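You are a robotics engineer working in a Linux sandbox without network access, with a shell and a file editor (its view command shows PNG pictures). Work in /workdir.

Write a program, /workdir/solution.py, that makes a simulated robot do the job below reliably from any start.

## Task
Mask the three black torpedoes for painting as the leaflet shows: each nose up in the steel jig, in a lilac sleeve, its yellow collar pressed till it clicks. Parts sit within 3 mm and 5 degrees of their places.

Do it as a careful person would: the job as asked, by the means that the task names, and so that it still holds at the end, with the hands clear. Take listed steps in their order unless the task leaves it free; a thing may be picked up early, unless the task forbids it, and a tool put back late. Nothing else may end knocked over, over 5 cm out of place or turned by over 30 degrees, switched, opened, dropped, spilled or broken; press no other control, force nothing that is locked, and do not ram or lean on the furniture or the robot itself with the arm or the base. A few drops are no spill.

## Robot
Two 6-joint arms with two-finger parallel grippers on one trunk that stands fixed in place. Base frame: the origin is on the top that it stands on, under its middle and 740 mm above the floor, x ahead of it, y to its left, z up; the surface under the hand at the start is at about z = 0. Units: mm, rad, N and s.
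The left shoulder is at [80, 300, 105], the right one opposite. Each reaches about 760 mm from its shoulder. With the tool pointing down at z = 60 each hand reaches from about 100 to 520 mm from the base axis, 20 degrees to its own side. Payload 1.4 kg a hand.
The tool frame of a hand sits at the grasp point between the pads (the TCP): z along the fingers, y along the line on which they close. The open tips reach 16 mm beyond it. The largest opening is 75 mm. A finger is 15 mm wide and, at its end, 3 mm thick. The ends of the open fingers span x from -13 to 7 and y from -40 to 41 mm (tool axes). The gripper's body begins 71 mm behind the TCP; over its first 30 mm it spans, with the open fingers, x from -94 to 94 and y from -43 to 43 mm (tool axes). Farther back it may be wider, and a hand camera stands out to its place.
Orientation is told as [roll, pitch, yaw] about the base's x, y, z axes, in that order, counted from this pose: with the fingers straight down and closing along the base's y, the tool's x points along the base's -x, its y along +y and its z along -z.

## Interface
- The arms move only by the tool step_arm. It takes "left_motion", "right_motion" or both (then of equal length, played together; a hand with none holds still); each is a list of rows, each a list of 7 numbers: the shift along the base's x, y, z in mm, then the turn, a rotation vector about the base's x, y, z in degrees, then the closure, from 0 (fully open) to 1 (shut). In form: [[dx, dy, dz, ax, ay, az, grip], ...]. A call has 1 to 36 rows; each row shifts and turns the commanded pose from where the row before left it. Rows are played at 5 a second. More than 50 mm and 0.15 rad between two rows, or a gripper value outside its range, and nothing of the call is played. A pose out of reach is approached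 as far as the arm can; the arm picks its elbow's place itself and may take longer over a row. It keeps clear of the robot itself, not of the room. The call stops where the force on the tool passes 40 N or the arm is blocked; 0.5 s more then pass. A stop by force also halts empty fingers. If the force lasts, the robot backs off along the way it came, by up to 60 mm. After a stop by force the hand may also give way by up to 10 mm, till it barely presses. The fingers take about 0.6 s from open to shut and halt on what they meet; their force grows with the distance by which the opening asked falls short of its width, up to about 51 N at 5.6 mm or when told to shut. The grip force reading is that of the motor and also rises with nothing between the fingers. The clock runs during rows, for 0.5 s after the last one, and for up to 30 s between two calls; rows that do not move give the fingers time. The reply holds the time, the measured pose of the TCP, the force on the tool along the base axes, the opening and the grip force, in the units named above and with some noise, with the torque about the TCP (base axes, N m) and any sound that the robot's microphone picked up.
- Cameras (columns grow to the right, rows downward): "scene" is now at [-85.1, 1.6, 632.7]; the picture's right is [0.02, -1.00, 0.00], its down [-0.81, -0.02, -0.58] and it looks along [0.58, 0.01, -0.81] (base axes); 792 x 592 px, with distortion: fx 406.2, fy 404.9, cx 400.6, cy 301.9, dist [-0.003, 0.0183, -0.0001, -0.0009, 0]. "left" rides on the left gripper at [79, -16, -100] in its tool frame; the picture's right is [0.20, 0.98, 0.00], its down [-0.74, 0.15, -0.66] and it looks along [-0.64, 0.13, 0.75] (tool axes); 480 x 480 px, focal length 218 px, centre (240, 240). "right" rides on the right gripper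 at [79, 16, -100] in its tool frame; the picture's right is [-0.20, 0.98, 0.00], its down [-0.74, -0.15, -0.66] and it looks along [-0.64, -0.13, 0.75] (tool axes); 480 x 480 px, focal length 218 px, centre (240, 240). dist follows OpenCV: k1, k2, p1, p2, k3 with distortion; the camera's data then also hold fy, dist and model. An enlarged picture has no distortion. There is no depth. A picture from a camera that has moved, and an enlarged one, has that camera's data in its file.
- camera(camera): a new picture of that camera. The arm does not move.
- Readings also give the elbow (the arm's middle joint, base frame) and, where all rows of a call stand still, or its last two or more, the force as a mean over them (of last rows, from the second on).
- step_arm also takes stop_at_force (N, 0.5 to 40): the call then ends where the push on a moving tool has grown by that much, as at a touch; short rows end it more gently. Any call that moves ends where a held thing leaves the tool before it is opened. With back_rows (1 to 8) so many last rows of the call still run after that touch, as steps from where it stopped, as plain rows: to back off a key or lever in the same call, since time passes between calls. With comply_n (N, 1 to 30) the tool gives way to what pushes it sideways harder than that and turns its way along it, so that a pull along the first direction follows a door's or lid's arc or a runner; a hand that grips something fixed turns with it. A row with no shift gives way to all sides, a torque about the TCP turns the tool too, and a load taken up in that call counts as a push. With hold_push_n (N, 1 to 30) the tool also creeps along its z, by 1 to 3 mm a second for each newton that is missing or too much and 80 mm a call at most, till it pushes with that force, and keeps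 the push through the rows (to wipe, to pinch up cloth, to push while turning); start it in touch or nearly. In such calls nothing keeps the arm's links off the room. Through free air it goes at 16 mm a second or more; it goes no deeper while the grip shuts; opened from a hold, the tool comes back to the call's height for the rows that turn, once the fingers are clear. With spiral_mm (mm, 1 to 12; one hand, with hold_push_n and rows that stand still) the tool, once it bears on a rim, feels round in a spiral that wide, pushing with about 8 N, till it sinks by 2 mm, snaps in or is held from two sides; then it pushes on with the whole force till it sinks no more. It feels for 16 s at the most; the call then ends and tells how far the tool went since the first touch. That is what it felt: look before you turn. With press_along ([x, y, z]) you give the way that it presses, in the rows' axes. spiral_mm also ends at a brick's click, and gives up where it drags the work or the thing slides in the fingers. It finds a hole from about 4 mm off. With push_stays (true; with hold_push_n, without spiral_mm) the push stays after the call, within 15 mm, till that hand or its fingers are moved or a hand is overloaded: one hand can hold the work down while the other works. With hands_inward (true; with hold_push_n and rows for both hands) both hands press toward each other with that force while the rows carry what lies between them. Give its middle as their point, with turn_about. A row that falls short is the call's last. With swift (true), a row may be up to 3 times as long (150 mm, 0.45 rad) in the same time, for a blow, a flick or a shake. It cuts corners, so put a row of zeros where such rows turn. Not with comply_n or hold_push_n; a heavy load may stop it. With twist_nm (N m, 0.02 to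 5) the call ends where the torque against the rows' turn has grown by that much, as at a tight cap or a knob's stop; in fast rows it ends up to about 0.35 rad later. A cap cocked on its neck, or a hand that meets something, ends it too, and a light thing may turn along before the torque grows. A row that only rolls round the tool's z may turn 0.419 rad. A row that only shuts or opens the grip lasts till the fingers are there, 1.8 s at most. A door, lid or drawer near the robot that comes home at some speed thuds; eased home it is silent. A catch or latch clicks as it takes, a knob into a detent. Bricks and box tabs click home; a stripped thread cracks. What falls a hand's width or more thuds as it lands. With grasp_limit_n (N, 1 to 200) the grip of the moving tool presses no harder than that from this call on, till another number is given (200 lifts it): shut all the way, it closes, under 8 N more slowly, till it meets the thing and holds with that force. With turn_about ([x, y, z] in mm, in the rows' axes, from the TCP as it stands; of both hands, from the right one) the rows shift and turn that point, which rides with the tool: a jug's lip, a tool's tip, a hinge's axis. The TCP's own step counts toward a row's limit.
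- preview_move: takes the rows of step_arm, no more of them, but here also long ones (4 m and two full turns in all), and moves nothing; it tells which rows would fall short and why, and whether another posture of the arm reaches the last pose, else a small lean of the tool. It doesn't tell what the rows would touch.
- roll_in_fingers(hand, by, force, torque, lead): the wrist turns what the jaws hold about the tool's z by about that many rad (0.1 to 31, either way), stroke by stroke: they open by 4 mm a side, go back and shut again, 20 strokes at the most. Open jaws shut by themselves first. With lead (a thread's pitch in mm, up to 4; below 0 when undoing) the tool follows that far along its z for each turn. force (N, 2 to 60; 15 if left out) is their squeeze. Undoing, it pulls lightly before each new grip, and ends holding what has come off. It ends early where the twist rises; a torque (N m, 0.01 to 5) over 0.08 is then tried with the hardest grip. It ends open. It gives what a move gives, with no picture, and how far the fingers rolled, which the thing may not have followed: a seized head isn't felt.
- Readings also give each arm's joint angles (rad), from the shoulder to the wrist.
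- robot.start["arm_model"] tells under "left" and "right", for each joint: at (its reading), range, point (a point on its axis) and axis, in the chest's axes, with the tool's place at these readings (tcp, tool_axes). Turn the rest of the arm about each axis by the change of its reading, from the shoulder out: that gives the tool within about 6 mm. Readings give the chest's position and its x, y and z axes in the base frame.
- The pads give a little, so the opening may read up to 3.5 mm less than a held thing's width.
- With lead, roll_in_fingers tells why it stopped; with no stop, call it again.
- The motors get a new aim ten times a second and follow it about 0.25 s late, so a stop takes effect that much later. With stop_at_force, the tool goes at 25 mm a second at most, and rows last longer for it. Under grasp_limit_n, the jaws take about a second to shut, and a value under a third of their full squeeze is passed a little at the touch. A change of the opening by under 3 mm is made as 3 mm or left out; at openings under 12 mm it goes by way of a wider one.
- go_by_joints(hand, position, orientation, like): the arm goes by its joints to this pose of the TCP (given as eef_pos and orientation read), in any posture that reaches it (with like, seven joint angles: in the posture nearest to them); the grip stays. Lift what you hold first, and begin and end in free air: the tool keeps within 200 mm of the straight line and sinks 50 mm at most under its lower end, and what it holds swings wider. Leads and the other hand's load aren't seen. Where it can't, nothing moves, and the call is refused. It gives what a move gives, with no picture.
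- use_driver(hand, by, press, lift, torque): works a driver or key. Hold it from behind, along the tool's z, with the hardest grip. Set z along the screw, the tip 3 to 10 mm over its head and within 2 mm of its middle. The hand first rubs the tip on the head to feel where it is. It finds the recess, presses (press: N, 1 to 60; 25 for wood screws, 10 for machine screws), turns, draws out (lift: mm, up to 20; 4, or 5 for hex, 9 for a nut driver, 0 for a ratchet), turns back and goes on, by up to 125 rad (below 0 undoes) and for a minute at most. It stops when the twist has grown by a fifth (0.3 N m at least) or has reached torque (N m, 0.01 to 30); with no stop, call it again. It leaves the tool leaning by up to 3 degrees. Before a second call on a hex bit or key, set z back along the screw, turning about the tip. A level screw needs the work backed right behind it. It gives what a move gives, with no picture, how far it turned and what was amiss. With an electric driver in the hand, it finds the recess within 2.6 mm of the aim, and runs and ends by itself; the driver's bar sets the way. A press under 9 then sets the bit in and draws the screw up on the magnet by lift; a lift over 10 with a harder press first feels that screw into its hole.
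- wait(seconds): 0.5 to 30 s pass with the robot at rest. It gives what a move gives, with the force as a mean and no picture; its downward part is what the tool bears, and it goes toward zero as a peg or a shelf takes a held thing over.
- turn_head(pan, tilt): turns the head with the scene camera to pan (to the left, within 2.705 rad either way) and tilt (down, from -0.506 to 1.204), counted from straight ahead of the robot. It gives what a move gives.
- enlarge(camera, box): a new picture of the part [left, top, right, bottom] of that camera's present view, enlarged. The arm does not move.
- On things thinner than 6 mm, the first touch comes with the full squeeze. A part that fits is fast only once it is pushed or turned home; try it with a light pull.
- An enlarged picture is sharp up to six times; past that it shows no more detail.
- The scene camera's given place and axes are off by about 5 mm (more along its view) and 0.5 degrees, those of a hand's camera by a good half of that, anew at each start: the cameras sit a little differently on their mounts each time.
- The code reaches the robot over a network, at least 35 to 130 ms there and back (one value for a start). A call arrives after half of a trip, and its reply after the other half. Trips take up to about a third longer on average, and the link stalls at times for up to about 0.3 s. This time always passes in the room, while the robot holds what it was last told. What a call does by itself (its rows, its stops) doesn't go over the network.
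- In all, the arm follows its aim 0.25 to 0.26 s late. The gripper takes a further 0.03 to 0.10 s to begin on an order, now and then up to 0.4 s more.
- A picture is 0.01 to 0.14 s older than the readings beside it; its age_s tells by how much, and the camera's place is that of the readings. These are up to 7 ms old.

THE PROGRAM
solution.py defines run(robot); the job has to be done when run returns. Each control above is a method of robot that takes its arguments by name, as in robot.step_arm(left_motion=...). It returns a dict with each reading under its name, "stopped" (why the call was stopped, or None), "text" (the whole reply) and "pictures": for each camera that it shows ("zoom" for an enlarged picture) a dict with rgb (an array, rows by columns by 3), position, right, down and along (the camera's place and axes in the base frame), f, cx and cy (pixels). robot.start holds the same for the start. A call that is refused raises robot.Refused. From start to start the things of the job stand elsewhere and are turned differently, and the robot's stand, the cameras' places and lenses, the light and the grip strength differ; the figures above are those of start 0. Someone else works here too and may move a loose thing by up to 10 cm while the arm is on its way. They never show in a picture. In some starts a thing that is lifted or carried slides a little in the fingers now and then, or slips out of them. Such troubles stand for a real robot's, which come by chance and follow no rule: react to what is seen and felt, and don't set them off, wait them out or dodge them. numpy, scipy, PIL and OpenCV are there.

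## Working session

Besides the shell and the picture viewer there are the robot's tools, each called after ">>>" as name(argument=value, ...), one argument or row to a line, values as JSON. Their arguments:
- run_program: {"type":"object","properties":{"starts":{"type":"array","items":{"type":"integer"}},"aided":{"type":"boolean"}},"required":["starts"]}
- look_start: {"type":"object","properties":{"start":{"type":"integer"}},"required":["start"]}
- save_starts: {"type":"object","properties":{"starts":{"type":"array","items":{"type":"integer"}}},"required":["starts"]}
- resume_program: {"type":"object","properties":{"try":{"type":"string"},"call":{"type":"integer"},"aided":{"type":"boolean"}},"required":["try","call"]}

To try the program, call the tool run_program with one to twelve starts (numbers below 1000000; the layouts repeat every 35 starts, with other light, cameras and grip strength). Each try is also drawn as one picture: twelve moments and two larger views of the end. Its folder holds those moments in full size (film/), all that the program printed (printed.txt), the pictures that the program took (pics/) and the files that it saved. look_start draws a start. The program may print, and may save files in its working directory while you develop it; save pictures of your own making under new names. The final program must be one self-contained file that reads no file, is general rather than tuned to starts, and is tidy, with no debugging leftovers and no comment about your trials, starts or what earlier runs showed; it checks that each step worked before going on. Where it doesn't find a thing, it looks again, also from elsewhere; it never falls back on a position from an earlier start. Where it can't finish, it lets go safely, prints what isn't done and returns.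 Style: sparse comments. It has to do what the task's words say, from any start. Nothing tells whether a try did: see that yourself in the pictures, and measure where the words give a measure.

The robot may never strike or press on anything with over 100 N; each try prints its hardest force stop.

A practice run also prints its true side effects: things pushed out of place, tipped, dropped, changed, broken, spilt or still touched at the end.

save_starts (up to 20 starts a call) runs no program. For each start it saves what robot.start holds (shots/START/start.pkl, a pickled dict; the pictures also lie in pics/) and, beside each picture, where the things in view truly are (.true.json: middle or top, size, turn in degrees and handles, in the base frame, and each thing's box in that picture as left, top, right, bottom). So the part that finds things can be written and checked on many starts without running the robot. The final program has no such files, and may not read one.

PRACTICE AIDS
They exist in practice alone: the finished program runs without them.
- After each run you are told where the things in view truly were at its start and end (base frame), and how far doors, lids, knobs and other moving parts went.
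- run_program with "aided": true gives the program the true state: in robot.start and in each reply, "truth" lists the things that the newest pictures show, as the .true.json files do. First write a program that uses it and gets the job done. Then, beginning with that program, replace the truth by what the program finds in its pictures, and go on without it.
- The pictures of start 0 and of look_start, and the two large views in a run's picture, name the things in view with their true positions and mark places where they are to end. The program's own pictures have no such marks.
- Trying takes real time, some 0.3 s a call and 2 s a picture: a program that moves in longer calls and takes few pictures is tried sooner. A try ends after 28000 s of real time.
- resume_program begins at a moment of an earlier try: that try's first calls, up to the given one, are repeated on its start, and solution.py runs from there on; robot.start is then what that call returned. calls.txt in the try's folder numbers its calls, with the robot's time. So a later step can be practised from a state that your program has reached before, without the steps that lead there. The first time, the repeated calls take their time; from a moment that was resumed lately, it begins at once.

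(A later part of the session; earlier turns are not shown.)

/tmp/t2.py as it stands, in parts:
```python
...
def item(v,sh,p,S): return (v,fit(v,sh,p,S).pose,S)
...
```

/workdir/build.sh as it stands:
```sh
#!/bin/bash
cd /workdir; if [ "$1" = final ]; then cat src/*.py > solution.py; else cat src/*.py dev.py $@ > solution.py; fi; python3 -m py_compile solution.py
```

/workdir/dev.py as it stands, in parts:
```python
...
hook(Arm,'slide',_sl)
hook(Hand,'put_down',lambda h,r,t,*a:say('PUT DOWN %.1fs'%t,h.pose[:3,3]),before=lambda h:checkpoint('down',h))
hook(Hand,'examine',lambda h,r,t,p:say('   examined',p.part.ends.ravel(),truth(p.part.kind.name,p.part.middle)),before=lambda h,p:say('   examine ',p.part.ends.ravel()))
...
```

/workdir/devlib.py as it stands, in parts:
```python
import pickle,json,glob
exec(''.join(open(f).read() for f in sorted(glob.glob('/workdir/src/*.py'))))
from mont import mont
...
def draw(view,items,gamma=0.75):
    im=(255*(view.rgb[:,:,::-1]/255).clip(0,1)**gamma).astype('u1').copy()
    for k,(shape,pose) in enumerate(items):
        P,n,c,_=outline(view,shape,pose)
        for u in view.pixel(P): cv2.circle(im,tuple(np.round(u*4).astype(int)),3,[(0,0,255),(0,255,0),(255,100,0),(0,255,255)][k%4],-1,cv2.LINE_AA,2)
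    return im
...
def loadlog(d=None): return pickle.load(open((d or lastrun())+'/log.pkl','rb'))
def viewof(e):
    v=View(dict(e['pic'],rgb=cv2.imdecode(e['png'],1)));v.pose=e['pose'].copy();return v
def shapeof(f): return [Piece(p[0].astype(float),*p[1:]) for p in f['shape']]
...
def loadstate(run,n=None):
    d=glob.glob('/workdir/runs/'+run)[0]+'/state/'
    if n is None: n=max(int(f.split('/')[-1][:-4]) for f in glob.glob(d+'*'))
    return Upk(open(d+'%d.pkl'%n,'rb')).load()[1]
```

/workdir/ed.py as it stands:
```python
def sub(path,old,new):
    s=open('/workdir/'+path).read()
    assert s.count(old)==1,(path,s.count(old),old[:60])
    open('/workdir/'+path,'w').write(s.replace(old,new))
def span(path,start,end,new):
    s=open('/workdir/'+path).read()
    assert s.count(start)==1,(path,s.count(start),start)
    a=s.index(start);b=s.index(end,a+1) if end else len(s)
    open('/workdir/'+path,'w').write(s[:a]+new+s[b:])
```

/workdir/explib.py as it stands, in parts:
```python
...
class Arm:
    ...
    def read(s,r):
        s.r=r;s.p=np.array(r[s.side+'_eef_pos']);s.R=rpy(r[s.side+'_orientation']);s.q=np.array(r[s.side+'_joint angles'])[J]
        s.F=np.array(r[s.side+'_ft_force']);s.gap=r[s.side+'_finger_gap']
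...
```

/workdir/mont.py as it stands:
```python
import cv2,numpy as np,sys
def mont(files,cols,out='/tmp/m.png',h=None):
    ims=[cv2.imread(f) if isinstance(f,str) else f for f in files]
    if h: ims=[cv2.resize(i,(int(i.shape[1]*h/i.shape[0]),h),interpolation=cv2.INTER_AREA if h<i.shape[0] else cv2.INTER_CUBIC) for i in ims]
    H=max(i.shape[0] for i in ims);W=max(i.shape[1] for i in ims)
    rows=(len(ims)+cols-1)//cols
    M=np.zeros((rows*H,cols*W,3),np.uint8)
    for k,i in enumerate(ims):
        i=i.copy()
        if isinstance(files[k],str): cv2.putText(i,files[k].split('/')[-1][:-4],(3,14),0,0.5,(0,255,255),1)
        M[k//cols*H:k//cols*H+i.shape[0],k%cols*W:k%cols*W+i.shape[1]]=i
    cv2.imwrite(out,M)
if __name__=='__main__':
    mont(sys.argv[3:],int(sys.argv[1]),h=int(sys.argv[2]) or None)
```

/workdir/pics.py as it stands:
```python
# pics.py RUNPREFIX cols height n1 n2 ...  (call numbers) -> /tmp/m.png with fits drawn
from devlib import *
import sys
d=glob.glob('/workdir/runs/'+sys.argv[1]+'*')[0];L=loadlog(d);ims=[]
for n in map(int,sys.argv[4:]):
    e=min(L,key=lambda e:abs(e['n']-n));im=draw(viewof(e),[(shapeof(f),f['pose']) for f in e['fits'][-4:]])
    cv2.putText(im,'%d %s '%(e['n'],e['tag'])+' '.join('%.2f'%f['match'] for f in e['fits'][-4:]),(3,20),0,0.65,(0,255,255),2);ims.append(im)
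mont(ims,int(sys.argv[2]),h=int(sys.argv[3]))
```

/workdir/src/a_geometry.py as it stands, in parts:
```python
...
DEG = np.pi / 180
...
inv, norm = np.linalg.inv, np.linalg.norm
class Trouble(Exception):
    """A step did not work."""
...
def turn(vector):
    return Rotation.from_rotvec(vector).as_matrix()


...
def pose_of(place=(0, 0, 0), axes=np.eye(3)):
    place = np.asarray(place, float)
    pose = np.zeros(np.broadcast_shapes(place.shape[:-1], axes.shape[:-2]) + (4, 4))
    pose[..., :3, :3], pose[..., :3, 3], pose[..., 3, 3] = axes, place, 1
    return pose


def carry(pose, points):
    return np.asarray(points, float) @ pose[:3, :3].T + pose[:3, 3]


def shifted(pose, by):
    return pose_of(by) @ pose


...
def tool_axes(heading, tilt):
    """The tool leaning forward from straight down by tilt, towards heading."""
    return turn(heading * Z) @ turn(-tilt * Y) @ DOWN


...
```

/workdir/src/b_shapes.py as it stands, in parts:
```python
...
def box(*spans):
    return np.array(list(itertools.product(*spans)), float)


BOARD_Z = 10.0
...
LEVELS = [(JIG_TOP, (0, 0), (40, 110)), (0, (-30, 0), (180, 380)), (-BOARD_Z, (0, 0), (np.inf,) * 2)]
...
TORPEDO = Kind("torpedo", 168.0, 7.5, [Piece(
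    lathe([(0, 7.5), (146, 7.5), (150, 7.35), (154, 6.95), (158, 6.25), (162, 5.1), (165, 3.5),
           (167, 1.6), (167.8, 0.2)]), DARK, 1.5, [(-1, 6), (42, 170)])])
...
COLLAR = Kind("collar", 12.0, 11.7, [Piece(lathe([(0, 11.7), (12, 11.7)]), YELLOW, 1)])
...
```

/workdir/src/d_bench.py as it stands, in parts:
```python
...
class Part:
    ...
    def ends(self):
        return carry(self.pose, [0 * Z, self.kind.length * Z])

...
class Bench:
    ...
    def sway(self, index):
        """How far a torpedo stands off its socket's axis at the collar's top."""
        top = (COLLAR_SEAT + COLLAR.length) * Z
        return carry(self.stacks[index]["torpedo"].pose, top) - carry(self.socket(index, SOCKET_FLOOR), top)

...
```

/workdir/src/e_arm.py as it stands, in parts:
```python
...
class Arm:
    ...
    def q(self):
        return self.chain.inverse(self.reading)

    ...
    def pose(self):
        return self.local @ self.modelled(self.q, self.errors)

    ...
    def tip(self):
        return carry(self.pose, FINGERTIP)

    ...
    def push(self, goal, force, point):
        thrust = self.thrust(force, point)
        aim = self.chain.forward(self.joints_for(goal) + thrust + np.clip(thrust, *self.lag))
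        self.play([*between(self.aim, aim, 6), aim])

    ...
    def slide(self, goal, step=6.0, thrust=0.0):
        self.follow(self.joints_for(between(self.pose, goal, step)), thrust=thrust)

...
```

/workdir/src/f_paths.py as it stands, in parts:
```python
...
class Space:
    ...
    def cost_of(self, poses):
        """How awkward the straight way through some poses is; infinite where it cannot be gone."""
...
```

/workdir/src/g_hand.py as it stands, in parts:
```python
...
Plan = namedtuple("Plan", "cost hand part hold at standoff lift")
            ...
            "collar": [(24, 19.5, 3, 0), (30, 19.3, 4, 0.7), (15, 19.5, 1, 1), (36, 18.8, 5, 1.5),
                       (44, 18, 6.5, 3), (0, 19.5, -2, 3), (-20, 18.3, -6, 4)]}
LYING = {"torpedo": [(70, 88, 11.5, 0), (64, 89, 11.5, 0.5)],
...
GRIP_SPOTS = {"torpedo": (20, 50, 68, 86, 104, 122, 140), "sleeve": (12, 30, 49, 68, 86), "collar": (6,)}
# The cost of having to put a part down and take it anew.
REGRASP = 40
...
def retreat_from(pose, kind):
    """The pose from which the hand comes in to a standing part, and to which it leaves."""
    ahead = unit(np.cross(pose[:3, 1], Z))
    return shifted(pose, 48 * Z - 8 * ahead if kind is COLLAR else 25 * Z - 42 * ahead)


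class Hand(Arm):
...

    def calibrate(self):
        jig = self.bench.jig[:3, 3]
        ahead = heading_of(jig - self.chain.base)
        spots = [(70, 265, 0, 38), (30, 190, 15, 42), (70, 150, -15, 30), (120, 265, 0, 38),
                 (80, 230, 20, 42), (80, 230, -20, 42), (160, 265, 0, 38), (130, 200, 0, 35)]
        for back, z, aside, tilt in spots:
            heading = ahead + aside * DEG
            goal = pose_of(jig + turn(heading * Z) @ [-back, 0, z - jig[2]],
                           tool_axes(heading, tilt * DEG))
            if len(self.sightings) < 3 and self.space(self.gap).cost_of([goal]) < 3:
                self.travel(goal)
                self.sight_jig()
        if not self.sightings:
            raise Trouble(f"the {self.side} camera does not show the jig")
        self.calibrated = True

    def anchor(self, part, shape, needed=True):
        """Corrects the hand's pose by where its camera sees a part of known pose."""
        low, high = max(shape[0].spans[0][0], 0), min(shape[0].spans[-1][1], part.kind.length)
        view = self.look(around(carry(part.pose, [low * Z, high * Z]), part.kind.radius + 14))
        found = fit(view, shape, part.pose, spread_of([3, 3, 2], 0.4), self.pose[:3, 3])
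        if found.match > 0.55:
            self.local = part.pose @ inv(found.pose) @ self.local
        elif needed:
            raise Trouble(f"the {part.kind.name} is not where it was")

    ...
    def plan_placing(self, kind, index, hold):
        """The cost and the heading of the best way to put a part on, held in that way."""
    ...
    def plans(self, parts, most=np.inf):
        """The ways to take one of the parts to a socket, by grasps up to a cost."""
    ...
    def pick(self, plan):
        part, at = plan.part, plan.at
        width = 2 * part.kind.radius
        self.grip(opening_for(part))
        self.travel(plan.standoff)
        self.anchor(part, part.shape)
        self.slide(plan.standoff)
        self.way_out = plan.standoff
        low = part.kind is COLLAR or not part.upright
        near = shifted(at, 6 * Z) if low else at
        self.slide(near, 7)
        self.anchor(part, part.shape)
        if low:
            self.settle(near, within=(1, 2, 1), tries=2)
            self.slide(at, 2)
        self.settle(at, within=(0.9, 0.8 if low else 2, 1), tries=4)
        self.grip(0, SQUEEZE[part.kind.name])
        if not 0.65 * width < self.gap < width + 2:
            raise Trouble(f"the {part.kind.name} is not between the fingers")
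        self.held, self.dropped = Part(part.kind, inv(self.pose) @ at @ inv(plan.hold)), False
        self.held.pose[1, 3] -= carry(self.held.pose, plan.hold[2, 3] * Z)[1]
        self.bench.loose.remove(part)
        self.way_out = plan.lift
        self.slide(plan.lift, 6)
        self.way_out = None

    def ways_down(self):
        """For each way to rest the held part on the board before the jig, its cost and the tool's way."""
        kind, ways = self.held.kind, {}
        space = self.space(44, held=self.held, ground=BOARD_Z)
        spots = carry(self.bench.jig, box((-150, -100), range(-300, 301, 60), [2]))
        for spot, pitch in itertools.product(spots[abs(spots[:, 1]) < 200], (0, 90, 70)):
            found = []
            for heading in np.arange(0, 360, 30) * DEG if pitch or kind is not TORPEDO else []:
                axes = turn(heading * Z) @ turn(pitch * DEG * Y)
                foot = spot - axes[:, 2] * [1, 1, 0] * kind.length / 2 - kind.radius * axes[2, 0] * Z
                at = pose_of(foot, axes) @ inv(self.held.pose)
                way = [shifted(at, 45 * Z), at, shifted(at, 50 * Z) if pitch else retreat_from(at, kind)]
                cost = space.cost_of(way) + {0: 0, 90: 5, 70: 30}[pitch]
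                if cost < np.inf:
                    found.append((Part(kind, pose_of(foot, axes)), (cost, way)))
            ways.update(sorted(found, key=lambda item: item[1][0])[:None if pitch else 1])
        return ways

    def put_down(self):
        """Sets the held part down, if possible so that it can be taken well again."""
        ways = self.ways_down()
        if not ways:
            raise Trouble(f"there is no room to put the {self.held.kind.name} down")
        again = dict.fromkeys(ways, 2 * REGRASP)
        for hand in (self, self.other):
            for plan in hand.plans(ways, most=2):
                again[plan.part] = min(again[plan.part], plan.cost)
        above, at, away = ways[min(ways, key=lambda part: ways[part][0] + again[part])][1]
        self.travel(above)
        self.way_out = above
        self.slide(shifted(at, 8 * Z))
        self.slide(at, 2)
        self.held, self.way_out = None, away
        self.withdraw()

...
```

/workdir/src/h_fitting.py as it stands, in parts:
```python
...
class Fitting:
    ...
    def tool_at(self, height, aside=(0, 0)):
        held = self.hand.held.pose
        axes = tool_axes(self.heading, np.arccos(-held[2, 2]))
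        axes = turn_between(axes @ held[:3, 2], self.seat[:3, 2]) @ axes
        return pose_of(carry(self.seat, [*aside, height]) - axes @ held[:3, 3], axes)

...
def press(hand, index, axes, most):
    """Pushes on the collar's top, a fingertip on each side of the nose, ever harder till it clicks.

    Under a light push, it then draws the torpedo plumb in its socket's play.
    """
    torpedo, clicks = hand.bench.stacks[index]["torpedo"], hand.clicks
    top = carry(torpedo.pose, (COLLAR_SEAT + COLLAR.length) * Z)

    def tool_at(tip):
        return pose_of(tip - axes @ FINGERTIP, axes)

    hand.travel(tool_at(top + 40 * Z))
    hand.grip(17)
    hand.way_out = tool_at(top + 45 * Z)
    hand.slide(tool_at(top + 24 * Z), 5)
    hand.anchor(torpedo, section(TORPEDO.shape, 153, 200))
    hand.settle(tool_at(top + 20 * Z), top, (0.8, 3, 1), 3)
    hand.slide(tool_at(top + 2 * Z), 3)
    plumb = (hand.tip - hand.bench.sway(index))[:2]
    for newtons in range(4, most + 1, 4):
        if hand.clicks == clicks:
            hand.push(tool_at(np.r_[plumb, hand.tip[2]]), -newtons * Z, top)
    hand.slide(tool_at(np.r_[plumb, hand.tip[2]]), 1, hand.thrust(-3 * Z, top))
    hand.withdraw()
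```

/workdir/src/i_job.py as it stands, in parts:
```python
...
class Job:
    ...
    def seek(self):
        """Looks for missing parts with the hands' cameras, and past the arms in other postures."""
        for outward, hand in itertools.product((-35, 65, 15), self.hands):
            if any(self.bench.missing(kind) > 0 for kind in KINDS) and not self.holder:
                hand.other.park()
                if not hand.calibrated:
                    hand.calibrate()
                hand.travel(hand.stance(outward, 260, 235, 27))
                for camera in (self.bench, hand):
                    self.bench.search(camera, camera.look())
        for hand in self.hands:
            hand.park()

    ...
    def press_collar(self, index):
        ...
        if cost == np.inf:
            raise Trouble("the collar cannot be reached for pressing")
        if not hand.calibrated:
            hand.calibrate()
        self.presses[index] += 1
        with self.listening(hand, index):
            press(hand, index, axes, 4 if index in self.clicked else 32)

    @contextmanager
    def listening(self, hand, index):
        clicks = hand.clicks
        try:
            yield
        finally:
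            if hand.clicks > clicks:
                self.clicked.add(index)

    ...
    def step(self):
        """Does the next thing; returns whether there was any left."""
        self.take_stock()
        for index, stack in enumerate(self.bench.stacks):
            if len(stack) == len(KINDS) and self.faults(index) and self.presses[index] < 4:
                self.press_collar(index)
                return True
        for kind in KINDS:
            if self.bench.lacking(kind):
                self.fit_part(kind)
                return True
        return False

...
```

```bash
cd /workdir && cat > /tmp/e.py <<'E'
import sys;sys.path.insert(0,'/workdir')
from ed import *
sub('src/h_fitting.py','''        if hand.clicks == clicks:
            hand.push(''','''        if hand.clicks == clicks and norm(hand.tip - top) < 10:
            hand.push(''')
s=open('/workdir/src/h_fitting.py').read().rstrip('\n')
open('/workdir/src/h_fitting.py','w').write(s+'''


def plan_removal(hand, index):
    """The way to take a loose collar off with a level hand, which can then tip it right over."""
    collar = hand.bench.stacks[index]["collar"]
    hold = pose_of([-8, 0, COLLAR.length / 2], tool_axes(0, 98 * DEG))
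    cost, heading = hand.plan_placing(COLLAR, index, hold)
    at = pose_of(collar.ends[0], turn(heading * Z)) @ hold
    return Plan(cost, hand, collar, hold, at, shifted(at, 45 * Z), shifted(at, 50 * Z))


''')
sub('src/g_hand.py','        self.bench.loose.remove(part)\n','        self.bench.loose = [other for other in self.bench.loose if other is not part]\n')
span('src/g_hand.py','    def ways_down(self):','        if not ways:','''    def ways_down(self, pitches):
        """For each way to rest the held part on the board before the jig, its cost and the tool's way."""
        kind, ways = self.held.kind, {}
        space = self.space(44, held=self.held, ground=BOARD_Z)
        spots = carry(self.bench.jig, box((-150, -100), range(-300, 301, 60), [2]))
        for spot, pitch in itertools.product(spots[abs(spots[:, 1]) < 200], pitches):
            found = []
            for heading in np.arange(0, 360, 30) * DEG if pitch or kind is not TORPEDO else []:
                axes = turn(heading * Z) @ turn(pitch * DEG * Y)
                middle = spot + abs(axes[2]) @ [kind.radius, 0, kind.length / 2] * Z
                part = Part(kind, pose_of(middle, axes) @ pose_of(-kind.length / 2 * Z))
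                at = part.pose @ inv(self.held.pose)
                way = [shifted(at, 45 * Z), at, shifted(at, 50 * Z) if pitch else retreat_from(at, kind)]
                cost = space.cost_of(way) + pitches[pitch]
                if cost < np.inf:
                    found.append((part, (cost, way)))
            ways.update(sorted(found, key=lambda item: item[1][0])[:None if pitch else 1])
        return ways

    def put_down(self, pitches=RESTING):
        """Sets the held part down, if possible so that it can be taken well again."""
        ways = self.ways_down(pitches)
''')
sub('src/g_hand.py','# The cost of having','''# Angles from upright at which to let go of a part on the board, with their costs.
RESTING, TIPPING_OVER = {0: 0, 90: 5, 70: 30}, {134: 0, 128: 3, 123: 6}
# The cost of having''')
sub('src/i_job.py','''    @contextmanager''','''    def turn_collar_over(self, index):
        """A collar that has tumbled looks the same upside down, but cannot click."""
        plan = min((plan_removal(hand, index) for hand in self.hands), key=lambda plan: plan.cost)
        if plan.cost == np.inf:
            raise Trouble("the collar cannot be reached for turning over")
        plan.hand.calibrate()
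        plan.hand.pick(plan)
        plan.hand.put_down(TIPPING_OVER)

    @contextmanager''')
sub('src/i_job.py','''                if not hand.calibrated:
                    hand.calibrate()
''','''                hand.calibrate()
''')
sub('src/i_job.py','''        if not hand.calibrated:
            hand.calibrate()
        self.presses[index] += 1
''','''        hand.calibrate()
''')
sub('src/g_hand.py','''    def calibrate(self):
''','''    def calibrate(self):
        if self.calibrated:
            return
''')
sub('src/i_job.py','''and self.presses[index] < 4:
                self.press_collar(index)
''','''and self.presses[index] < 8:
                self.presses[index] += 1
                if self.presses[index] % 3 or index in self.clicked:
                    self.press_collar(index)
                else:
                    self.turn_collar_over(index)
''')
E
python3 /tmp/e.py && cat > /tmp/a.py <<'E'
import sys;sys.path.insert(0,'/workdir')
from devlib import *
import time
for r in ('016_start20','017_start22','017_start32','017_start45','017_start29','017_start69','015_start33'):
    job=loadstate(r)
    for i in range(3):
        P=[plan_removal(h,i) for h in job.hands];p=min(P,key=lambda p:p.cost)
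        p.hand.held=Part(COLLAR,inv(p.hold));W=p.hand.ways_down(TIPPING_OVER) if i==0 else {};p.hand.held=None
        print(r,job.bench.jig[:2,3],i,[round(p.cost,1) for p in P],len(W),sorted((round(c[0],1),round(np.arccos(k.pose[2,2])/DEG)) for k,c in W.items())[:2])
E
python3 /tmp/a.py | sed 's/np.float64//g'; cat x1.py
```

```text
016_start20 [340.88 -11.78] 0 [inf, (1.0)] 108 [((3.9), 128), ((3.9), 128)]
016_start20 [340.88 -11.78] 1 [inf, (4.6)] 0 []
016_start20 [340.88 -11.78] 2 [(0.4), (6.9)] 0 []
017_start22 [ 391.9  -109.24] 0 [inf, (1.9)] 112 [((2.8), 134), ((2.8), 134)]
017_start22 [ 391.9  -109.24] 1 [inf, (2.1)] 0 []
017_start22 [ 391.9  -109.24] 2 [(0.0), (4.3)] 0 []
017_start32 [391.9   87.59] 0 [(4.2), (0.0)] 113 [((2.8), 134), ((2.9), 134)]
017_start32 [391.9   87.59] 1 [(2.5), (inf)] 0 []
017_start32 [391.9   87.59] 2 [(1.2), (inf)] 0 []
017_start45 [ 342.54 -167.11] 0 [inf, (inf)] 56 [((3.2), 134), ((4.0), 128)]
017_start45 [ 342.54 -167.11] 1 [inf, (4.2)] 0 []
017_start45 [ 342.54 -167.11] 2 [(0.0), (2.5)] 0 []
017_start29 [394.58 -61.66] 0 [inf, (0.5)] 108 [((2.8), 134), ((2.8), 134)]
017_start29 [394.58 -61.66] 1 [inf, (2.9)] 0 []
017_start29 [394.58 -61.66] 2 [(0.0), (4.2)] 0 []
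017_start69 [341.   -61.56] 0 [inf, (2.1)] 85 [((3.9), 128), ((3.9), 128)]
017_start69 [341.   -61.56] 1 [inf, (2.6)] 0 []
017_start69 [341.   -61.56] 2 [(0.0), (4.4)] 0 []
015_start33 [ 340.67 -222.19] 0 [inf, (inf)] 39 [((4.0), 128), ((4.0), 128)]
015_start33 [ 340.67 -222.19] 1 [inf, (inf)] 0 []
015_start33 [ 340.67 -222.19] 2 [(0.0), (4.6)] 0 []
RESUME='/workdir/runs/007_start2/state/241.pkl'
```

```bash
cd /workdir && echo "RESUME='/workdir/runs/016_start20/state/557.pkl'" > x1.py && ./build.sh x1.py && sed -n 555,559p runs/016_start20/calls.txt | cut -c1-100
```

```text
555 752.6 s step_arm
556 754.0 s step_arm
557 756.1 s step_arm
558 760.7 s step_arm
559 760.7 s enlarge
```

>>> resume_program(
  try="016_start20",
  call=557,
  aided=true,
)

```text
start 20: the program ran to its end; ended at 981 s after 155 calls; force stops 0; side effects: none; picture: runs/018_start20/film.png
truly, at the start (base frame, mm): primed torpedo middle [357.0, 180.0, 94.0], turned -90.0 degrees; lilac masking sleeve middle [387.0, -200.0, 59.0], turned -90.0 degrees; primed torpedo middle [322.0, 235.0, 94.0], turned -90.0 degrees; lilac masking sleeve middle [352.0, -255.0, 59.0], turned -90.0 degrees; primed torpedo middle [288.0, 290.0, 94.0], turned -84.0 degrees; lilac masking sleeve middle [317.0, -310.0, 59.0], turned -90.0 degrees; yellow masking collar middle [207.0, 84.0, 16.0], turned 77.0 degrees; yellow masking collar middle [242.0, 34.0, 16.0], turned 44.0 degrees; yellow masking collar middle [247.0, -338.0, 16.0], turned -135.0 degrees; spray jig middle [337.0, -10.0, 33.0], turned -90.0 degrees; masking board middle [307.0, -10.0, 28.0], turned -90.0 degrees; leaflet middle [592.0, -10.0, 133.0], turned -90.0 degrees
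truly, at the end (base frame, mm): primed torpedo middle [337.0, 56.0, 100.0], turned -96.0 degrees; lilac masking sleeve middle [337.0, -10.0, 105.0], turned -86.0 degrees; primed torpedo middle [337.0, -10.0, 100.0], turned -131.0 degrees; lilac masking sleeve middle [336.0, -74.0, 105.0], turned -33.0 degrees; primed torpedo middle [337.0, -74.0, 100.0], turned -102.0 degrees; lilac masking sleeve middle [337.0, 55.0, 105.0], turned -35.0 degrees; yellow masking collar middle [336.0, -74.0, 160.0], turned -2.0 degrees; yellow masking collar middle [337.0, 56.0, 160.0], turned 49.0 degrees; yellow masking collar middle [337.0, -10.0, 160.0], turned -59.0 degrees
the collar is not where it was
the collar is not where it was
```

```bash
cd /workdir && grep -v "SURVEY\|CHECK" runs/018_start20/dev.txt | cut -c1-130 | head -42; python3 pics.py 018_start20 2 400 $(grep -B1 TROUBLE runs/018_start20/dev.txt | grep anchor | sed 's/\[\([0-9]*\) .*/\1/')
```

```text
[563 761s]    stacks s 55.7 c 152.6 TRUE [337 -74 160] t180 154.0 t 16.0[0.3 0.3] | s 56.1 c 153.1 TRUE [337 -10 160] t0 154.0 t 1
[563 761s] PRESS right 0 32 tilt 24 sway [ 0.3  0.3 -0.0]
[565 768s]    grip (17,) gap 17.3 N 0.0
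[566 770s]    slid [ 1.0  0.1 22.5] F [3.5 3.5 3.5] gap 17.3 TRUE [337 -74 160] t180 154.0
[567 770s]        fit anchor 1.00 1.00 [ 0.8 -1.7  0.3 -0.0 -0.0  0.0]
[571 775s]    slid [-0.7  0.1  1.2] F [2.9 3.5 3.0] gap 17.3 TRUE [337 -74 160] t180 154.0
[572 777s]    push 4 [-4.3 -0.8 -1.5] F [0.2 0.0 5.4] gap 17.3 TRUE [337 -75 160] t180 154.0
[573 778s]    push 8 [-6.8 -1.3 -4.5] F [ 0.0 -0.4  9.3] gap 17.3 TRUE [335 -74 158] t178 151.0
[574 779s]    push 12 [-8.1 -1.4 -7.9] F [ 0.0 -0.2 14.2] gap 17.3 TRUE [335 -74 156] t178 149.0
[575 782s]    slid [ 0.4  1.5 -1.6] F [1.6 1.4 9.0] gap 17.3 TRUE [340 -71 160] t177 153.0
[577 784s]    grip (40.3,) gap 40.5 N 0.1
[578 786s]    slid [-0.4 -0.8 45.1] F [-3.8 -2.9 -4.2] gap 40.5 TRUE [336 -75 160] t180 154.0
[584 791s]    stacks s 55.8 c 152.3 TRUE [336 -75 160] t180 154.0 t 16.0[-0.3 -0.1] | s 56.3 c 153.1 TRUE [337 -10 160] t0 154.0 t
[584 791s] PRESS right 0 32 tilt 24 sway [-0.3 -0.1  0.0]
[586 798s]    grip (17,) gap 17.3 N 0.0
[587 800s]    slid [-0.9  0.0 22.2] F [3.1 4.0 3.5] gap 17.3 TRUE [336 -75 160] t180 154.0
[588 800s]        fit anchor 1.00 1.00 [ 1.2 -1.9  0.4 -0.1 -0.1  0.0]
[590 803s]    slid [-0.7 -0.7  1.0] F [3.0 4.1 3.4] gap 17.3 TRUE [336 -75 160] t180 154.0
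[591 805s]    push 4 [-2.4 -0.7 -1.7] F [1.5 1.1 5.8] gap 17.3 TRUE [336 -75 160] t180 154.0
[592 806s]    push 8 [-5.6 -1.3 -6.2] F [ 0.3  0.8 11.0] gap 17.3 TRUE [336 -75 156] t179 150.0
[593 808s]    push 12 [-7.5 -1.2 -7.9] F [ 0.7  1.0 17.1] gap 17.3 TRUE [335 -74 155] t179 149.0
[594 810s]    slid [-0.1  1.2 -3.7] F [1.3 1.9 8.7] gap 17.3 TRUE [341 -71 158] t177 151.0
[596 812s]    grip (40.3,) gap 40.5 N 0.1
[597 815s]    slid [-0.5 -1.8 44.9] F [-3.8 -1.5 -3.9] gap 40.5 TRUE [337 -75 160] t180 154.0
[603 819s]    stacks s 55.5 c 153.0 TRUE [337 -75 160] t180 154.0 t 16.0[-0.4 -0.0] | s 56.1 c 153.1 TRUE [337 -10 160] t0 154.0 t
[604 822s]    grip (45.4,) gap 45.2 N 0.1
[606 829s]        fit anchor 0.73 1.00 [ 1.6  2.7 -2.4  0.1  0.0  0.0]
[609 832s]        fit anchor 0.53 1.00 [ 1.7 -1.1  0.2 -0.0 -0.0 -0.0]
[609 832s] TROUBLE the collar is not where it was
[617 842s]    stacks s 55.6 c 153.0 TRUE [337 -75 160] t180 154.0 t 16.0[-0.4 -0.0] | s 56.1 c 153.1 TRUE [337 -10 160] t0 154.0 t
[617 842s] PRESS right 0 32 tilt 24 sway [-0.4 -0.0  0.0]
[619 849s]    grip (17,) gap 17.3 N 0.1
[620 850s]    slid [-1.1  1.1 22.5] F [2.5 4.4 3.2] gap 17.3 TRUE [337 -75 160] t180 154.0
[621 850s]        fit anchor 1.00 1.00 [ 0.8 -1.2  0.2 -0.0 -0.0  0.0]
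[625 856s]    slid [-1.6 -0.9  0.0] F [3.1 3.3 2.1] gap 17.3 TRUE [337 -75 160] t180 154.0
[626 858s]    push 4 [-3.6 -0.2 -1.5] F [1.7 1.7 8.9] gap 17.3 TRUE [337 -76 160] t180 154.0
[627 859s]    push 8 [-6.3 -1.3 -5.4] F [-0.4  0.0  9.8] gap 17.3 TRUE [337 -75 157] t180 151.0
[628 860s]    push 12 [-8.6 -1.2 -7.6] F [ 0.7  0.7 16.7] gap 17.3 TRUE [335 -75 155] t179 149.0
[629 863s]    slid [-1.1  1.4 -3.9] F [0.2 0.4 9.0] gap 17.3 TRUE [340 -70 158] t177 151.0
[631 865s]    grip (40.3,) gap 40.5 N 0.0
[632 867s]    slid [-1.6 -1.8 45.0] F [-3.5 -2.7 -5.0] gap 40.5 TRUE [337 -75 160] t180 154.0
[638 872s]    stacks s 55.7 c 153.0 TRUE [337 -75 160] t180 154.0 t 16.0[-0.5 -0.2] | s 56.3 c 153.1 TRUE [337 -10 160] t0 154.0 t
```

View /tmp/m.png

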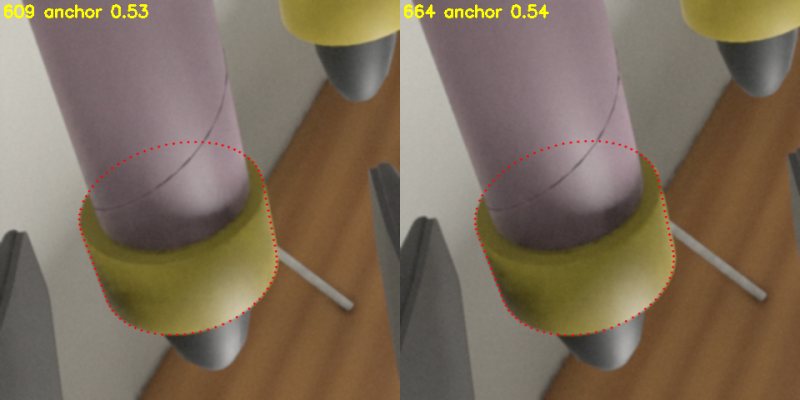

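```bash
cd /workdir && cat > pstat.py <<'E'
import re,glob,sys,numpy as np
rows=[]
for f in sorted(sum((glob.glob('/workdir/runs/%s_*/dev.txt'%r) for r in sys.argv[1:]),[])):
    for blk in open(f).read().split('PRESS ')[1:]:
        blk=blk.split('CHECKPOINT')[0]
        P=[(int(a),np.array(b.split(),float)) for a,b in re.findall(r'push (\d+) \[([^\]]*)\]',blk)]
        if P: rows.append((max(np.hypot(*p[:2]) for n,p in P),f.split('/')[-2],blk[:22].replace('\n',''),'snap' in blk,' '.join('(%.0f %.0f %.0f)'%tuple(p) for n,p in P)))
d=np.array([r[0] for r in rows]);print(len(d),np.percentile(d,[10,50,75,90,97,100]).round(1),'levels',np.bincount([r[4].count('(') for r in rows if r[3]]))
for r in sorted(rows)[-12:]: print('%.1f'%r[0],*r[1:])
E
python3 pstat.py 013 014 015 016 017
```

```text
83 [ 1.6  3.5  4.9  6.3  8.5 14.1] levels [ 0  0 11 30 26  9]
5.8 017_start24 right 0 32 tilt 24 swa True (-2 2 -2) (-4 2 -3) (-6 1 -4)
5.9 015_start33 right 1 32 tilt 24 swa True (-2 -0 -1) (-2 0 -1) (-4 1 -2) (-6 1 -5)
5.9 017_start31 right 1 32 tilt 24 swa True (-3 -0 -2) (-6 -2 -3)
6.4 014_start30 left 2 32 tilt 30 sway True (-0 4 -0) (-1 4 -1) (-2 4 -2) (-4 5 -6) (-4 5 -9)
7.3 017_start31 right 2 32 tilt 30 swa True (-2 -0 -1) (-3 -0 -2) (-6 -0 -4) (-7 -2 -6)
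7.3 014_start26 right 2 32 tilt 24 swa True (-2 -0 -1) (-2 -1 -2) (-4 -1 -3) (-5 -2 -4) (-6 -4 -8)
7.7 013_start33 right 1 32 tilt 24 swa True (-2 -0 -0) (-3 1 -1) (-4 2 -2) (-6 2 -3) (-8 1 -8)
8.0 017_start24 right 1 32 tilt 30 swa True (-3 1 -1) (-4 1 -3) (-7 1 -4) (-8 -0 -6)
8.3 014_start26 right 1 32 tilt 24 swa True (-4 1 -1) (-5 0 -2) (-7 -1 -3) (-8 -2 -5)
8.6 016_start19 right 1 32 tilt 30 swa True (-3 -5 -1) (-4 -4 -3) (-4 -4 -4) (-7 -5 -6)
10.9 014_start26 right 0 32 tilt 24 swa True (-8 -1 -1) (-9 -1 -2) (-11 0 -4)
14.1 016_start20 right 0 32 tilt 24 swa False (-4 -1 -2) (-6 -1 -5) (-8 -2 -8) (-12 -1 -9) (-14 -2 -15)
```

```bash
cd /workdir && cat > /tmp/e.py <<'E'
import sys;sys.path.insert(0,'/workdir')
from ed import *
span('src/h_fitting.py','    plumb = (hand.tip','    hand.slide(tool_at(np.r_[plumb, hand.tip[2]]), 1','''    plumb = aim = (hand.tip - hand.bench.sway(index))[:2]
    for newtons in range(4, most + 1, 4):
        if hand.clicks > clicks or norm(hand.tip - top) > 12:
            break
        hand.push(tool_at(np.r_[aim, hand.tip[2]]), -newtons * Z, top)
        aim = aim + 0.7 * (plumb - hand.tip[:2])
''')
sub('src/g_hand.py','''        if found.match > 0.55:
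            self.local''','''        if found.match > 0.45:
            self.local''')
E
python3 /tmp/e.py; grep -h "fit anchor" runs/01[3-7]*/dev.txt | awk '{print $5}' | sort -n | head -40 | tr '\n' ' '; ./build.sh x1.py
```

```text
0.00 0.00 0.00 0.00 0.00 0.00 0.00 0.01 0.07 0.39 0.40 0.43 0.43 0.57 0.58 0.63 0.64 0.64 0.64 0.67 0.69 0.69 0.69 0.69 0.70 0.70 0.70 0.70 0.70 0.71 0.71 0.71 0.72 0.72 0.72 0.73 0.73 0.73 0.73 0.73 
```

>>> resume_program(
  try="016_start20",
  call=557,
  aided=true,
)

```text
start 20: the program ran to its end; ended at 853 s after 65 calls; force stops 0; side effects: mask collar0 is still touched; picture: runs/019_start20/film.png
truly, at the start (base frame, mm): primed torpedo middle [357.0, 180.0, 94.0], turned -90.0 degrees; lilac masking sleeve middle [387.0, -200.0, 59.0], turned -90.0 degrees; primed torpedo middle [322.0, 235.0, 94.0], turned -90.0 degrees; lilac masking sleeve middle [352.0, -255.0, 59.0], turned -90.0 degrees; primed torpedo middle [288.0, 290.0, 94.0], turned -84.0 degrees; lilac masking sleeve middle [317.0, -310.0, 59.0], turned -90.0 degrees; yellow masking collar middle [207.0, 84.0, 16.0], turned 77.0 degrees; yellow masking collar middle [242.0, 34.0, 16.0], turned 44.0 degrees; yellow masking collar middle [247.0, -338.0, 16.0], turned -135.0 degrees; spray jig middle [337.0, -10.0, 33.0], turned -90.0 degrees; masking board middle [307.0, -10.0, 28.0], turned -90.0 degrees; leaflet middle [592.0, -10.0, 133.0], turned -90.0 degrees
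truly, at the end (base frame, mm): primed torpedo middle [337.0, 56.0, 100.0], turned -96.0 degrees; lilac masking sleeve middle [337.0, -10.0, 105.0], turned -86.0 degrees; primed torpedo middle [337.0, -10.0, 100.0], turned -131.0 degrees; lilac masking sleeve middle [337.0, -75.0, 105.0], turned -34.0 degrees; primed torpedo middle [337.0, -75.0, 100.0], turned -98.0 degrees; lilac masking sleeve middle [337.0, 55.0, 105.0], turned -35.0 degrees; yellow masking collar middle [334.0, -74.0, 217.0], turned 2.0 degrees; yellow masking collar middle [337.0, 56.0, 160.0], turned 49.0 degrees; yellow masking collar middle [337.0, -10.0, 160.0], turned -59.0 degrees; spray jig middle [337.0, -10.0, 33.0], turned -90.0 degrees; masking board middle [307.0, -10.0, 28.0], turned -90.0 degrees; leaflet middle [592.0, -10.0, 133.0], turned -90.0 degrees
CRASH TypeError('<lambda>() takes 1 positional argument but 2 were given')
```

```bash
cd /workdir && grep -E "push|grip|anchor" runs/019_start20/dev.txt | cut -c1-110; sed -i "s/before=lambda h:checkpoint('down',h)/before=lambda h,*a:checkpoint('down',h)/" dev.py; grep -E -B1 -A1 "fit anchor 0\.(39|4|5)" runs/01[3-7]*/dev.txt | cut -c6-150; ./build.sh x1.py
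```

```text
[565 768s]    grip (17,) gap 17.3 N 0.1
[567 769s]        fit anchor 1.00 1.00 [ 0.8 -1.9  0.4 -0.1 -0.0  0.0]
[572 776s]    push 4 [-4.8 -0.9 -1.5] F [0.5 0.2 6.0] gap 17.3 TRUE [336 -76 160] t179 153.0
[573 778s]    push 8 [-5.3 -1.5 -5.2] F [-0.5 -1.7  8.7] gap 17.3 TRUE [336 -75 157] t180 151.0
[574 779s]    push 12 [-5.7 -1.7 -7.5] F [-0.7 -0.2 13.7] gap 17.3 TRUE [336 -75 155] t179 149.0
[575 781s]    push 16 [-6.1 -1.6 -9.3] F [-2.8 -0.8 19.4] gap 17.3 TRUE [337 -75 154] t179 148.0
[576 782s]    push 20 [ -6.2  -1.8 -14.4] F [-1.7 -0.9 21.9] gap 17.3 TRUE [337 -75 154] t179 148.0
[579 789s]    grip (40.3,) gap 40.1 N 0.1
[588 803s]    grip (17,) gap 17.3 N 0.1
[590 804s]        fit anchor 0.96 1.00 [ 1.4 -1.7  0.3 -0.0 -0.0  0.0]
[595 811s]    push 4 [-2.0  1.6 -1.5] F [1.9 0.3 6.4] gap 17.3 TRUE [337 -75 160] t180 154.0
[596 813s]    push 8 [-2.2  0.9 -2.6] F [ 0.3 -0.6 12.6] gap 17.3 TRUE [337 -75 160] t180 154.0
[597 814s]    push 12 [-4.6 -0.8 -7.3] F [-1.7 -0.9 13.4] gap 17.3 TRUE [337 -75 155] t180 149.0
[598 816s]    push 16 [-5.2 -2.0 -9.0] F [-1.3 -0.9 20.0] gap 17.3 TRUE [337 -76 155] t180 149.0
[599 817s]    push 20 [ -6.1  -2.7 -14.7] F [-3.0 -0.8 20.9] gap 17.3 TRUE [337 -76 154] t180 148.0
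[602 823s]    grip (40.3,) gap 40.1 N 0.1
[610 832s]    grip (45.4,) gap 45.2 N 0.1
[612 839s]        fit anchor 0.73 1.00 [ 1.0  3.1 -1.8  0.0 -0.0  0.0]
[615 842s]        fit anchor 0.54 1.00 [ 0.3  0.4  0.3 -0.0 -0.0 -0.0]
[621 850s]    grip (0, 2) gap 23.1 N 6.7
014_start14/dev.txt-[236 311s]    grip (37.0,) gap 36.7 N 0.2
014_start14/dev.txt:[238 320s]        fit anchor 0.57 1.00 [-3.4  3.6  3.6  0.0  0.1  1.5]
014_start14/dev.txt-[241 323s]        fit anchor 0.74 1.00 [-10.3   0.7   3.9   0.0   0.5   0.3]

014_start14/dev.txt-[357 494s]    grip (37.0,) gap 37.1 N 0.1
014_start14/dev.txt:[359 501s]        fit anchor 0.43 1.00 [ 2.6  1.1 -0.7  0.0 -0.1 -0.3]
014_start14/dev.txt-[359 501s] TROUBLE the torpedo is not where it was

014_start14/dev.txt-[372 513s]    grip (37.0,) gap 37.1 N 0.0
014_start14/dev.txt:[375 522s]        fit anchor 0.39 1.00 [ 0.4  0.4  0.1  0.0 -0.0 -0.4]
014_start14/dev.txt-[375 522s] TROUBLE the torpedo is not where it was

014_start14/dev.txt-[389 535s]    grip (37.0,) gap 37.1 N 0.1
014_start14/dev.txt:[391 543s]        fit anchor 0.43 1.00 [ 4.0  1.5  0.0  0.0 -0.1 -0.3]
014_start14/dev.txt-[391 543s] TROUBLE the torpedo is not where it was

014_start14/dev.txt-[404 554s]    grip (37.0,) gap 37.1 N 0.1
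014_start14/dev.txt:[406 562s]        fit anchor 0.40 1.00 [-0.5  1.6 -0.1  0.0  0.0 -0.2]
014_start14/dev.txt-[406 562s] TROUBLE the torpedo is not where it was

014_start30/dev.txt-[276 366s]    lower 38 [-1.3  1.7 29.7] mouth -0.9 lean [ 0.7 -0.8] F [ 4.3 -4.2  4.3] gap 17.9 TRUE [385  27 190] t4 183.0
014_start30/dev.txt:[277 366s]        fit anchor 0.58 1.00 [ 0.2 -1.1  0.9 -0.0 -0.0 -0.0]
014_start30/dev.txt-[278 366s]        fit measure_held 0.42 1.00 [-0.1 -0.0  0.2 -0.0 -0.0 -0.0]
```

>>> resume_program(
  try="016_start20",
  call=557,
  aided=true,
)

```text
start 20: the program ran to its end; ended at 949 s after 133 calls; force stops 1, the hardest at 40 N; side effects: none; picture: runs/020_start20/film.png
truly, at the start (base frame, mm): primed torpedo middle [357.0, 180.0, 94.0], turned -90.0 degrees; lilac masking sleeve middle [387.0, -200.0, 59.0], turned -90.0 degrees; primed torpedo middle [322.0, 235.0, 94.0], turned -90.0 degrees; lilac masking sleeve middle [352.0, -255.0, 59.0], turned -90.0 degrees; primed torpedo middle [288.0, 290.0, 94.0], turned -84.0 degrees; lilac masking sleeve middle [317.0, -310.0, 59.0], turned -90.0 degrees; yellow masking collar middle [207.0, 84.0, 16.0], turned 77.0 degrees; yellow masking collar middle [242.0, 34.0, 16.0], turned 44.0 degrees; yellow masking collar middle [247.0, -338.0, 16.0], turned -135.0 degrees; spray jig middle [337.0, -10.0, 33.0], turned -90.0 degrees; masking board middle [307.0, -10.0, 28.0], turned -90.0 degrees; leaflet middle [592.0, -10.0, 133.0], turned -90.0 degrees
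truly, at the end (base frame, mm): primed torpedo middle [337.0, 56.0, 100.0], turned -96.0 degrees; lilac masking sleeve middle [337.0, -10.0, 105.0], turned -86.0 degrees; primed torpedo middle [337.0, -10.0, 100.0], turned -131.0 degrees; lilac masking sleeve middle [337.0, -75.0, 105.0], turned -34.0 degrees; primed torpedo middle [337.0, -75.0, 100.0], turned -98.0 degrees; lilac masking sleeve middle [337.0, 55.0, 105.0], turned -35.0 degrees; yellow masking collar middle [337.0, -75.0, 160.0], turned -137.0 degrees; yellow masking collar middle [337.0, 56.0, 160.0], turned 49.0 degrees; yellow masking collar middle [337.0, -10.0, 160.0], turned -59.0 degrees
the right arm stopped: stopped in row 4 (right hand): the force on the tool passed its limit at 40 N (the readings are from after the stop); the commanded pose is now the measured one
```

```bash
cd /workdir && grep -E "PRESS|push|grip \(0|PUT|snap|TROUBLE|lower 3 " runs/020_start20/dev.txt | cut -c1-130
```

```text
[563 761s] PRESS right 0 32 tilt 24 sway [ 0.3  0.3 -0.0]
[572 776s]    push 4 [-2.2  2.0 -1.7] F [1.6 1.1 6.8] gap 17.3 TRUE [337 -75 160] t180 154.0
[573 778s]    push 8 [-1.6  1.0 -2.6] F [ 1.6  0.1 13.4] gap 17.3 TRUE [337 -75 160] t180 154.0
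[574 780s]    push 12 [-1.9  1.2 -3.4] F [ 0.5  1.4 17.6] gap 17.3 TRUE [337 -75 160] t180 154.0
[575 781s]    push 16 [-5.4 -1.3 -8.7] F [ 0.1 -0.5 17.6] gap 17.3 TRUE [337 -75 155] t180 149.0
[576 782s]    push 20 [ -6.2  -2.1 -14.6] F [-1.8 -0.7 21.6] gap 17.3 TRUE [337 -76 154] t180 148.0
[586 796s] PRESS right 0 32 tilt 24 sway [-0.3 -0.1  0.0]
[595 811s]    push 4 [-1.4  1.3 -1.7] F [ 0.7 -0.6  5.9] gap 17.3 TRUE [337 -75 160] t180 154.0
[596 813s]    push 8 [-0.9  0.7 -2.5] F [ 0.7  0.3 12.1] gap 17.3 TRUE [337 -75 160] t180 154.0
[597 814s] TROUBLE the right arm stopped: stopped in row 4 (right hand): the force on the tool passed its limit at 40 N (the readi
[620 845s]    grip (0, 2) gap 23.5 N 1.6
[628 869s] PUT DOWN 3.4s [ 198.0 -133.9   74.5]
[648 894s]    grip (0, 2) gap 16.3 N 5.7
[663 913s]    lower 3 [2.1 1.4 1.0] mouth -29.6 lean [-0.3 -0.4] F [3.7 3.1 4.9] gap 22.4 TRUE [340 -74 161] t1 155.0
[672 922s] PRESS right 0 32 tilt 24 sway [-0.3  0.1  0.0]
[679 936s]    push 4 [ 3.7  3.0 -1.1] F [-2.5 -2.2  6.9] gap 16.7 TRUE [340 -73 161] t1 155.0
[680 937s]    !! None ['heard: snap', 'stops so far: 1, the hardest at 40 N']
[680 937s]    push 8 [ 3.0  3.2 -2.9] F [-2.1 -2.2 12.1] gap 16.7 TRUE [340 -73 160] t1 153.0
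```

```bash
cd /workdir; nproc; cat > cmap.py <<'E'
import os;os.environ['OMP_NUM_THREADS']='1';os.environ['OPENBLAS_NUM_THREADS']='1'
import sys;sys.path.insert(0,'/workdir')
from devlib import *
from multiprocessing import Pool
def one(a):
    run,x,y=a
    job=loadstate(run);b=job.bench
    b.stacks[1].pop('collar',None)
    z=[BOARD_Z+r for r,m,h in LEVELS if (abs(np.array([x,y])-m)<h).all()][0]
    p=Part(COLLAR,pose_of([b.jig[0,3]+x,b.jig[1,3]+y,z]));b.loose=[p]
    if any((abs(s[0][:2,3]-p.middle[:2])<np.array(s[1][:2])+11).all() for s in b.stands) or any(norm(h.chain.base[:2]-p.middle[:2])<55 for h in job.hands): return '#'
    c=min((q.cost for h in job.hands for q in h.plans([p])),default=np.inf)
    return '.' if c<8 else 'o' if c<40 else 'R' if c<np.inf else 'X'
ys=range(440,-441,-40)
for run in sys.argv[1:]:
    print(run,loadstate(run).bench.jig[:2,3])
    with Pool() as P:
        for x in range(140,-261,-40): print('%5d'%x,' '.join(P.map(one,[(run,x,y) for y in ys])),flush=True)
E
time python3 cmap.py 017_start22 015_start33 017_start32
```

```text
2
017_start22 [ 391.9  -109.24]
  140 R R R R R X X X X X X X X X X X X X . . . . .
  100 R R R R R o . . . o o . . . . . . . . . . . .
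   60 R R R R . . o o . R X X R X . . # . . . . . .
   20 R R R o o X # R X X X X X X X . . # . . . . .
  -20 R R . R X # X . X X X R X X o . . . . . . . .
  -60 R R o # # o . . . . o . . . . . . . . . . . .
 -100 R o . . . . . . . . . . . . . . . . . . . . .
 -140 R o . . . . . . . . . . . . . . . . . . . . .
 -180 R o . . . . . . . . . . . . . . . . . . . . .
 -220 R R X X X R R R X R R R X o X X X X X X o . .
 -260 X X X o . . . . . . . . . o X X X X R . . . .
015_start33 [ 340.67 -222.19]
  140 R R . o R X X X X X X X X X X X X X . . . . .
  100 R R R o . . . . o . o o . . . . . . . . . . .
   60 o o . . . . . X # X X R R X . . # . . . . . .
   20 o o . . . X # R X X X X X X R . . # . . . . .
  -20 . R . # # # X . R X X X X X X . . # . . . . .
  -60 . . . # # . . . . . . . o X . . . . . . . . .
 -100 . . . . . . . . . . . . . . . . . . . . . . .
 -140 . . . . . . . . . . . . . . . . . . . . . . .
 -180 . . . . . . . . . . . R X R R o . . . . . . .
 -220 o . R R o o o o R R X X X X X X X X X X o . .
 -260 X . . . o o o . . . R X # # # X R . . . . . .
017_start32 [391.9   87.59]
  140 . . . . . X X X X X X X X X X X X X R R R R R
  100 . . . . . . . . . . . o o . . . . . R R R R R
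   60 . . . . . . . . . X R R X R . . # . . R R R R
   20 . . . . . X # o X R X X X X R . o # o . R R R
  -20 . . . # # # X . X X X R X X R . . . . . R R R
  -60 . . . # # . . . . . . o o . . . . . . o . R R
 -100 . . . . . . . . . . . . . . . . . . . . . R R
 -140 . . . . . . . . . . . . . . . . . . . . . o R
 -180 . . . . . . . . . . . . . . . . . . . . . o R
 -220 . . o X X X X X X X R R R X X X X X X X X R R
 -260 . . . R X X X X R . . . . . . . . . . X X X X
real	3m30.718s
user	6m44.954s
sys	0m0.599s
```

```bash
cd /workdir && python3 - <<'E'
import sys;sys.path.insert(0,'/workdir')
from ed import *
sub('src/g_hand.py','(44, 18, 6.5, 3), (0,','(44, 18, 6.5, 3), (52, 17, 8, 4), (0,')
E
grep -E "guess|SURVEY" runs/016_start14/dev.txt | sed -n 2,16p | cut -c1-150;  cat > /tmp/a.py <<'E'
import sys;sys.path.insert(0,'/workdir')
from devlib import *
L=loadlog('/workdir/runs/016_start14')
ims=[]
E=[e for e in L if e['n']>44 and e['tag']=='check_guesses'][:1]+[e for e in L if e['tag']=='examine'][::2]
for e in E:
    ims.append(draw(viewof(e),[(shapeof(f),f['pose']) for f in e['fits']]))
print([t for t in E[0]['truth'] if 'torp' in t['name']])
mont(ims,3,h=400)
E
python3 /tmp/a.py
```

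```text
[52 62s]    guess scene torpedo False [467.2  75.5  27.9] 0.81
[53 62s]    guess scene torpedo False [ 482.6 -721.7    4.3] 0.42
[54 62s]    guess scene torpedo True [  0.3 -42.4  84.0] 0.36
[55 62s]    guess scene torpedo False [496.3 747.0   1.8] 0.38
[56 62s]    guess scene torpedo True [ 105.4 -286.8   84.0] 0.09
[59 62s] SURVEY 4.0s [ 394.1 -119.1] t[344 180  94] t[379 126  94] s[ 372 -418   59] s[ 442 -309   59] s[ 407 -363   59] t-lying[467  75  28] c[278 -7
[94 115s]    guess scene torpedo False [469.4  76.8  26.8] 0.85
[97 115s] SURVEY 1.4s [ 394.1 -119.1] t[344 180  94] s[ 372 -418   59] s[ 442 -309   59] s[ 407 -363   59] t-lying[469  77  27] c[278 -76  16] c[215  
[134 170s] SURVEY 0.6s [ 394.1 -119.1] s[ 372 -418   59] s[ 442 -309   59] s[ 407 -363   59] t-lying[469  77  27] c[215   7  16] c[ 297 -150   16]
[157 212s]    guess scene torpedo False [466.0  73.9  28.0] 0.77
[158 212s]    guess scene torpedo False [ 481.7 -721.3    6.3] 0.42
[159 212s]    guess scene torpedo True [  0.3 -42.4  84.0] 0.31
[160 212s]    guess scene torpedo True [  96.8 -276.5   83.9] 0.14
[161 212s]    guess scene torpedo False [432.2 719.7   7.7] 0.20
[164 212s] SURVEY 4.0s [ 394.1 -119.2] s[ 372 -418   59] s[ 442 -309   59] s[ 407 -363   59] t-lying[466  74  28] c[278 -76  16] c[215   7  16] c[ 297
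[{'name': 'primed torpedo', 'centre': [418.0, 72.0, 69.0], 'size': [15.0, 15.0, 168.0], 'yaw': -118.0, 'tilt': 59, 'foot_top_z': [19.0, 119.0]}, {'name': 'primed torpedo', 'centre': [372.0, 135.0, 94.0], 'size': [15.0, 15.0, 168.0], 'yaw': -90.0, 'tilt': 0, 'foot_top_z': [10.0, 178.0]}, {'name': 'primed torpedo', 'centre': [337.0, 190.0, 94.0], 'size': [15.0, 15.0, 168.0], 'yaw': -90.0, 'tilt': 0, 'foot_top_z': [10.0, 178.0]}]
```

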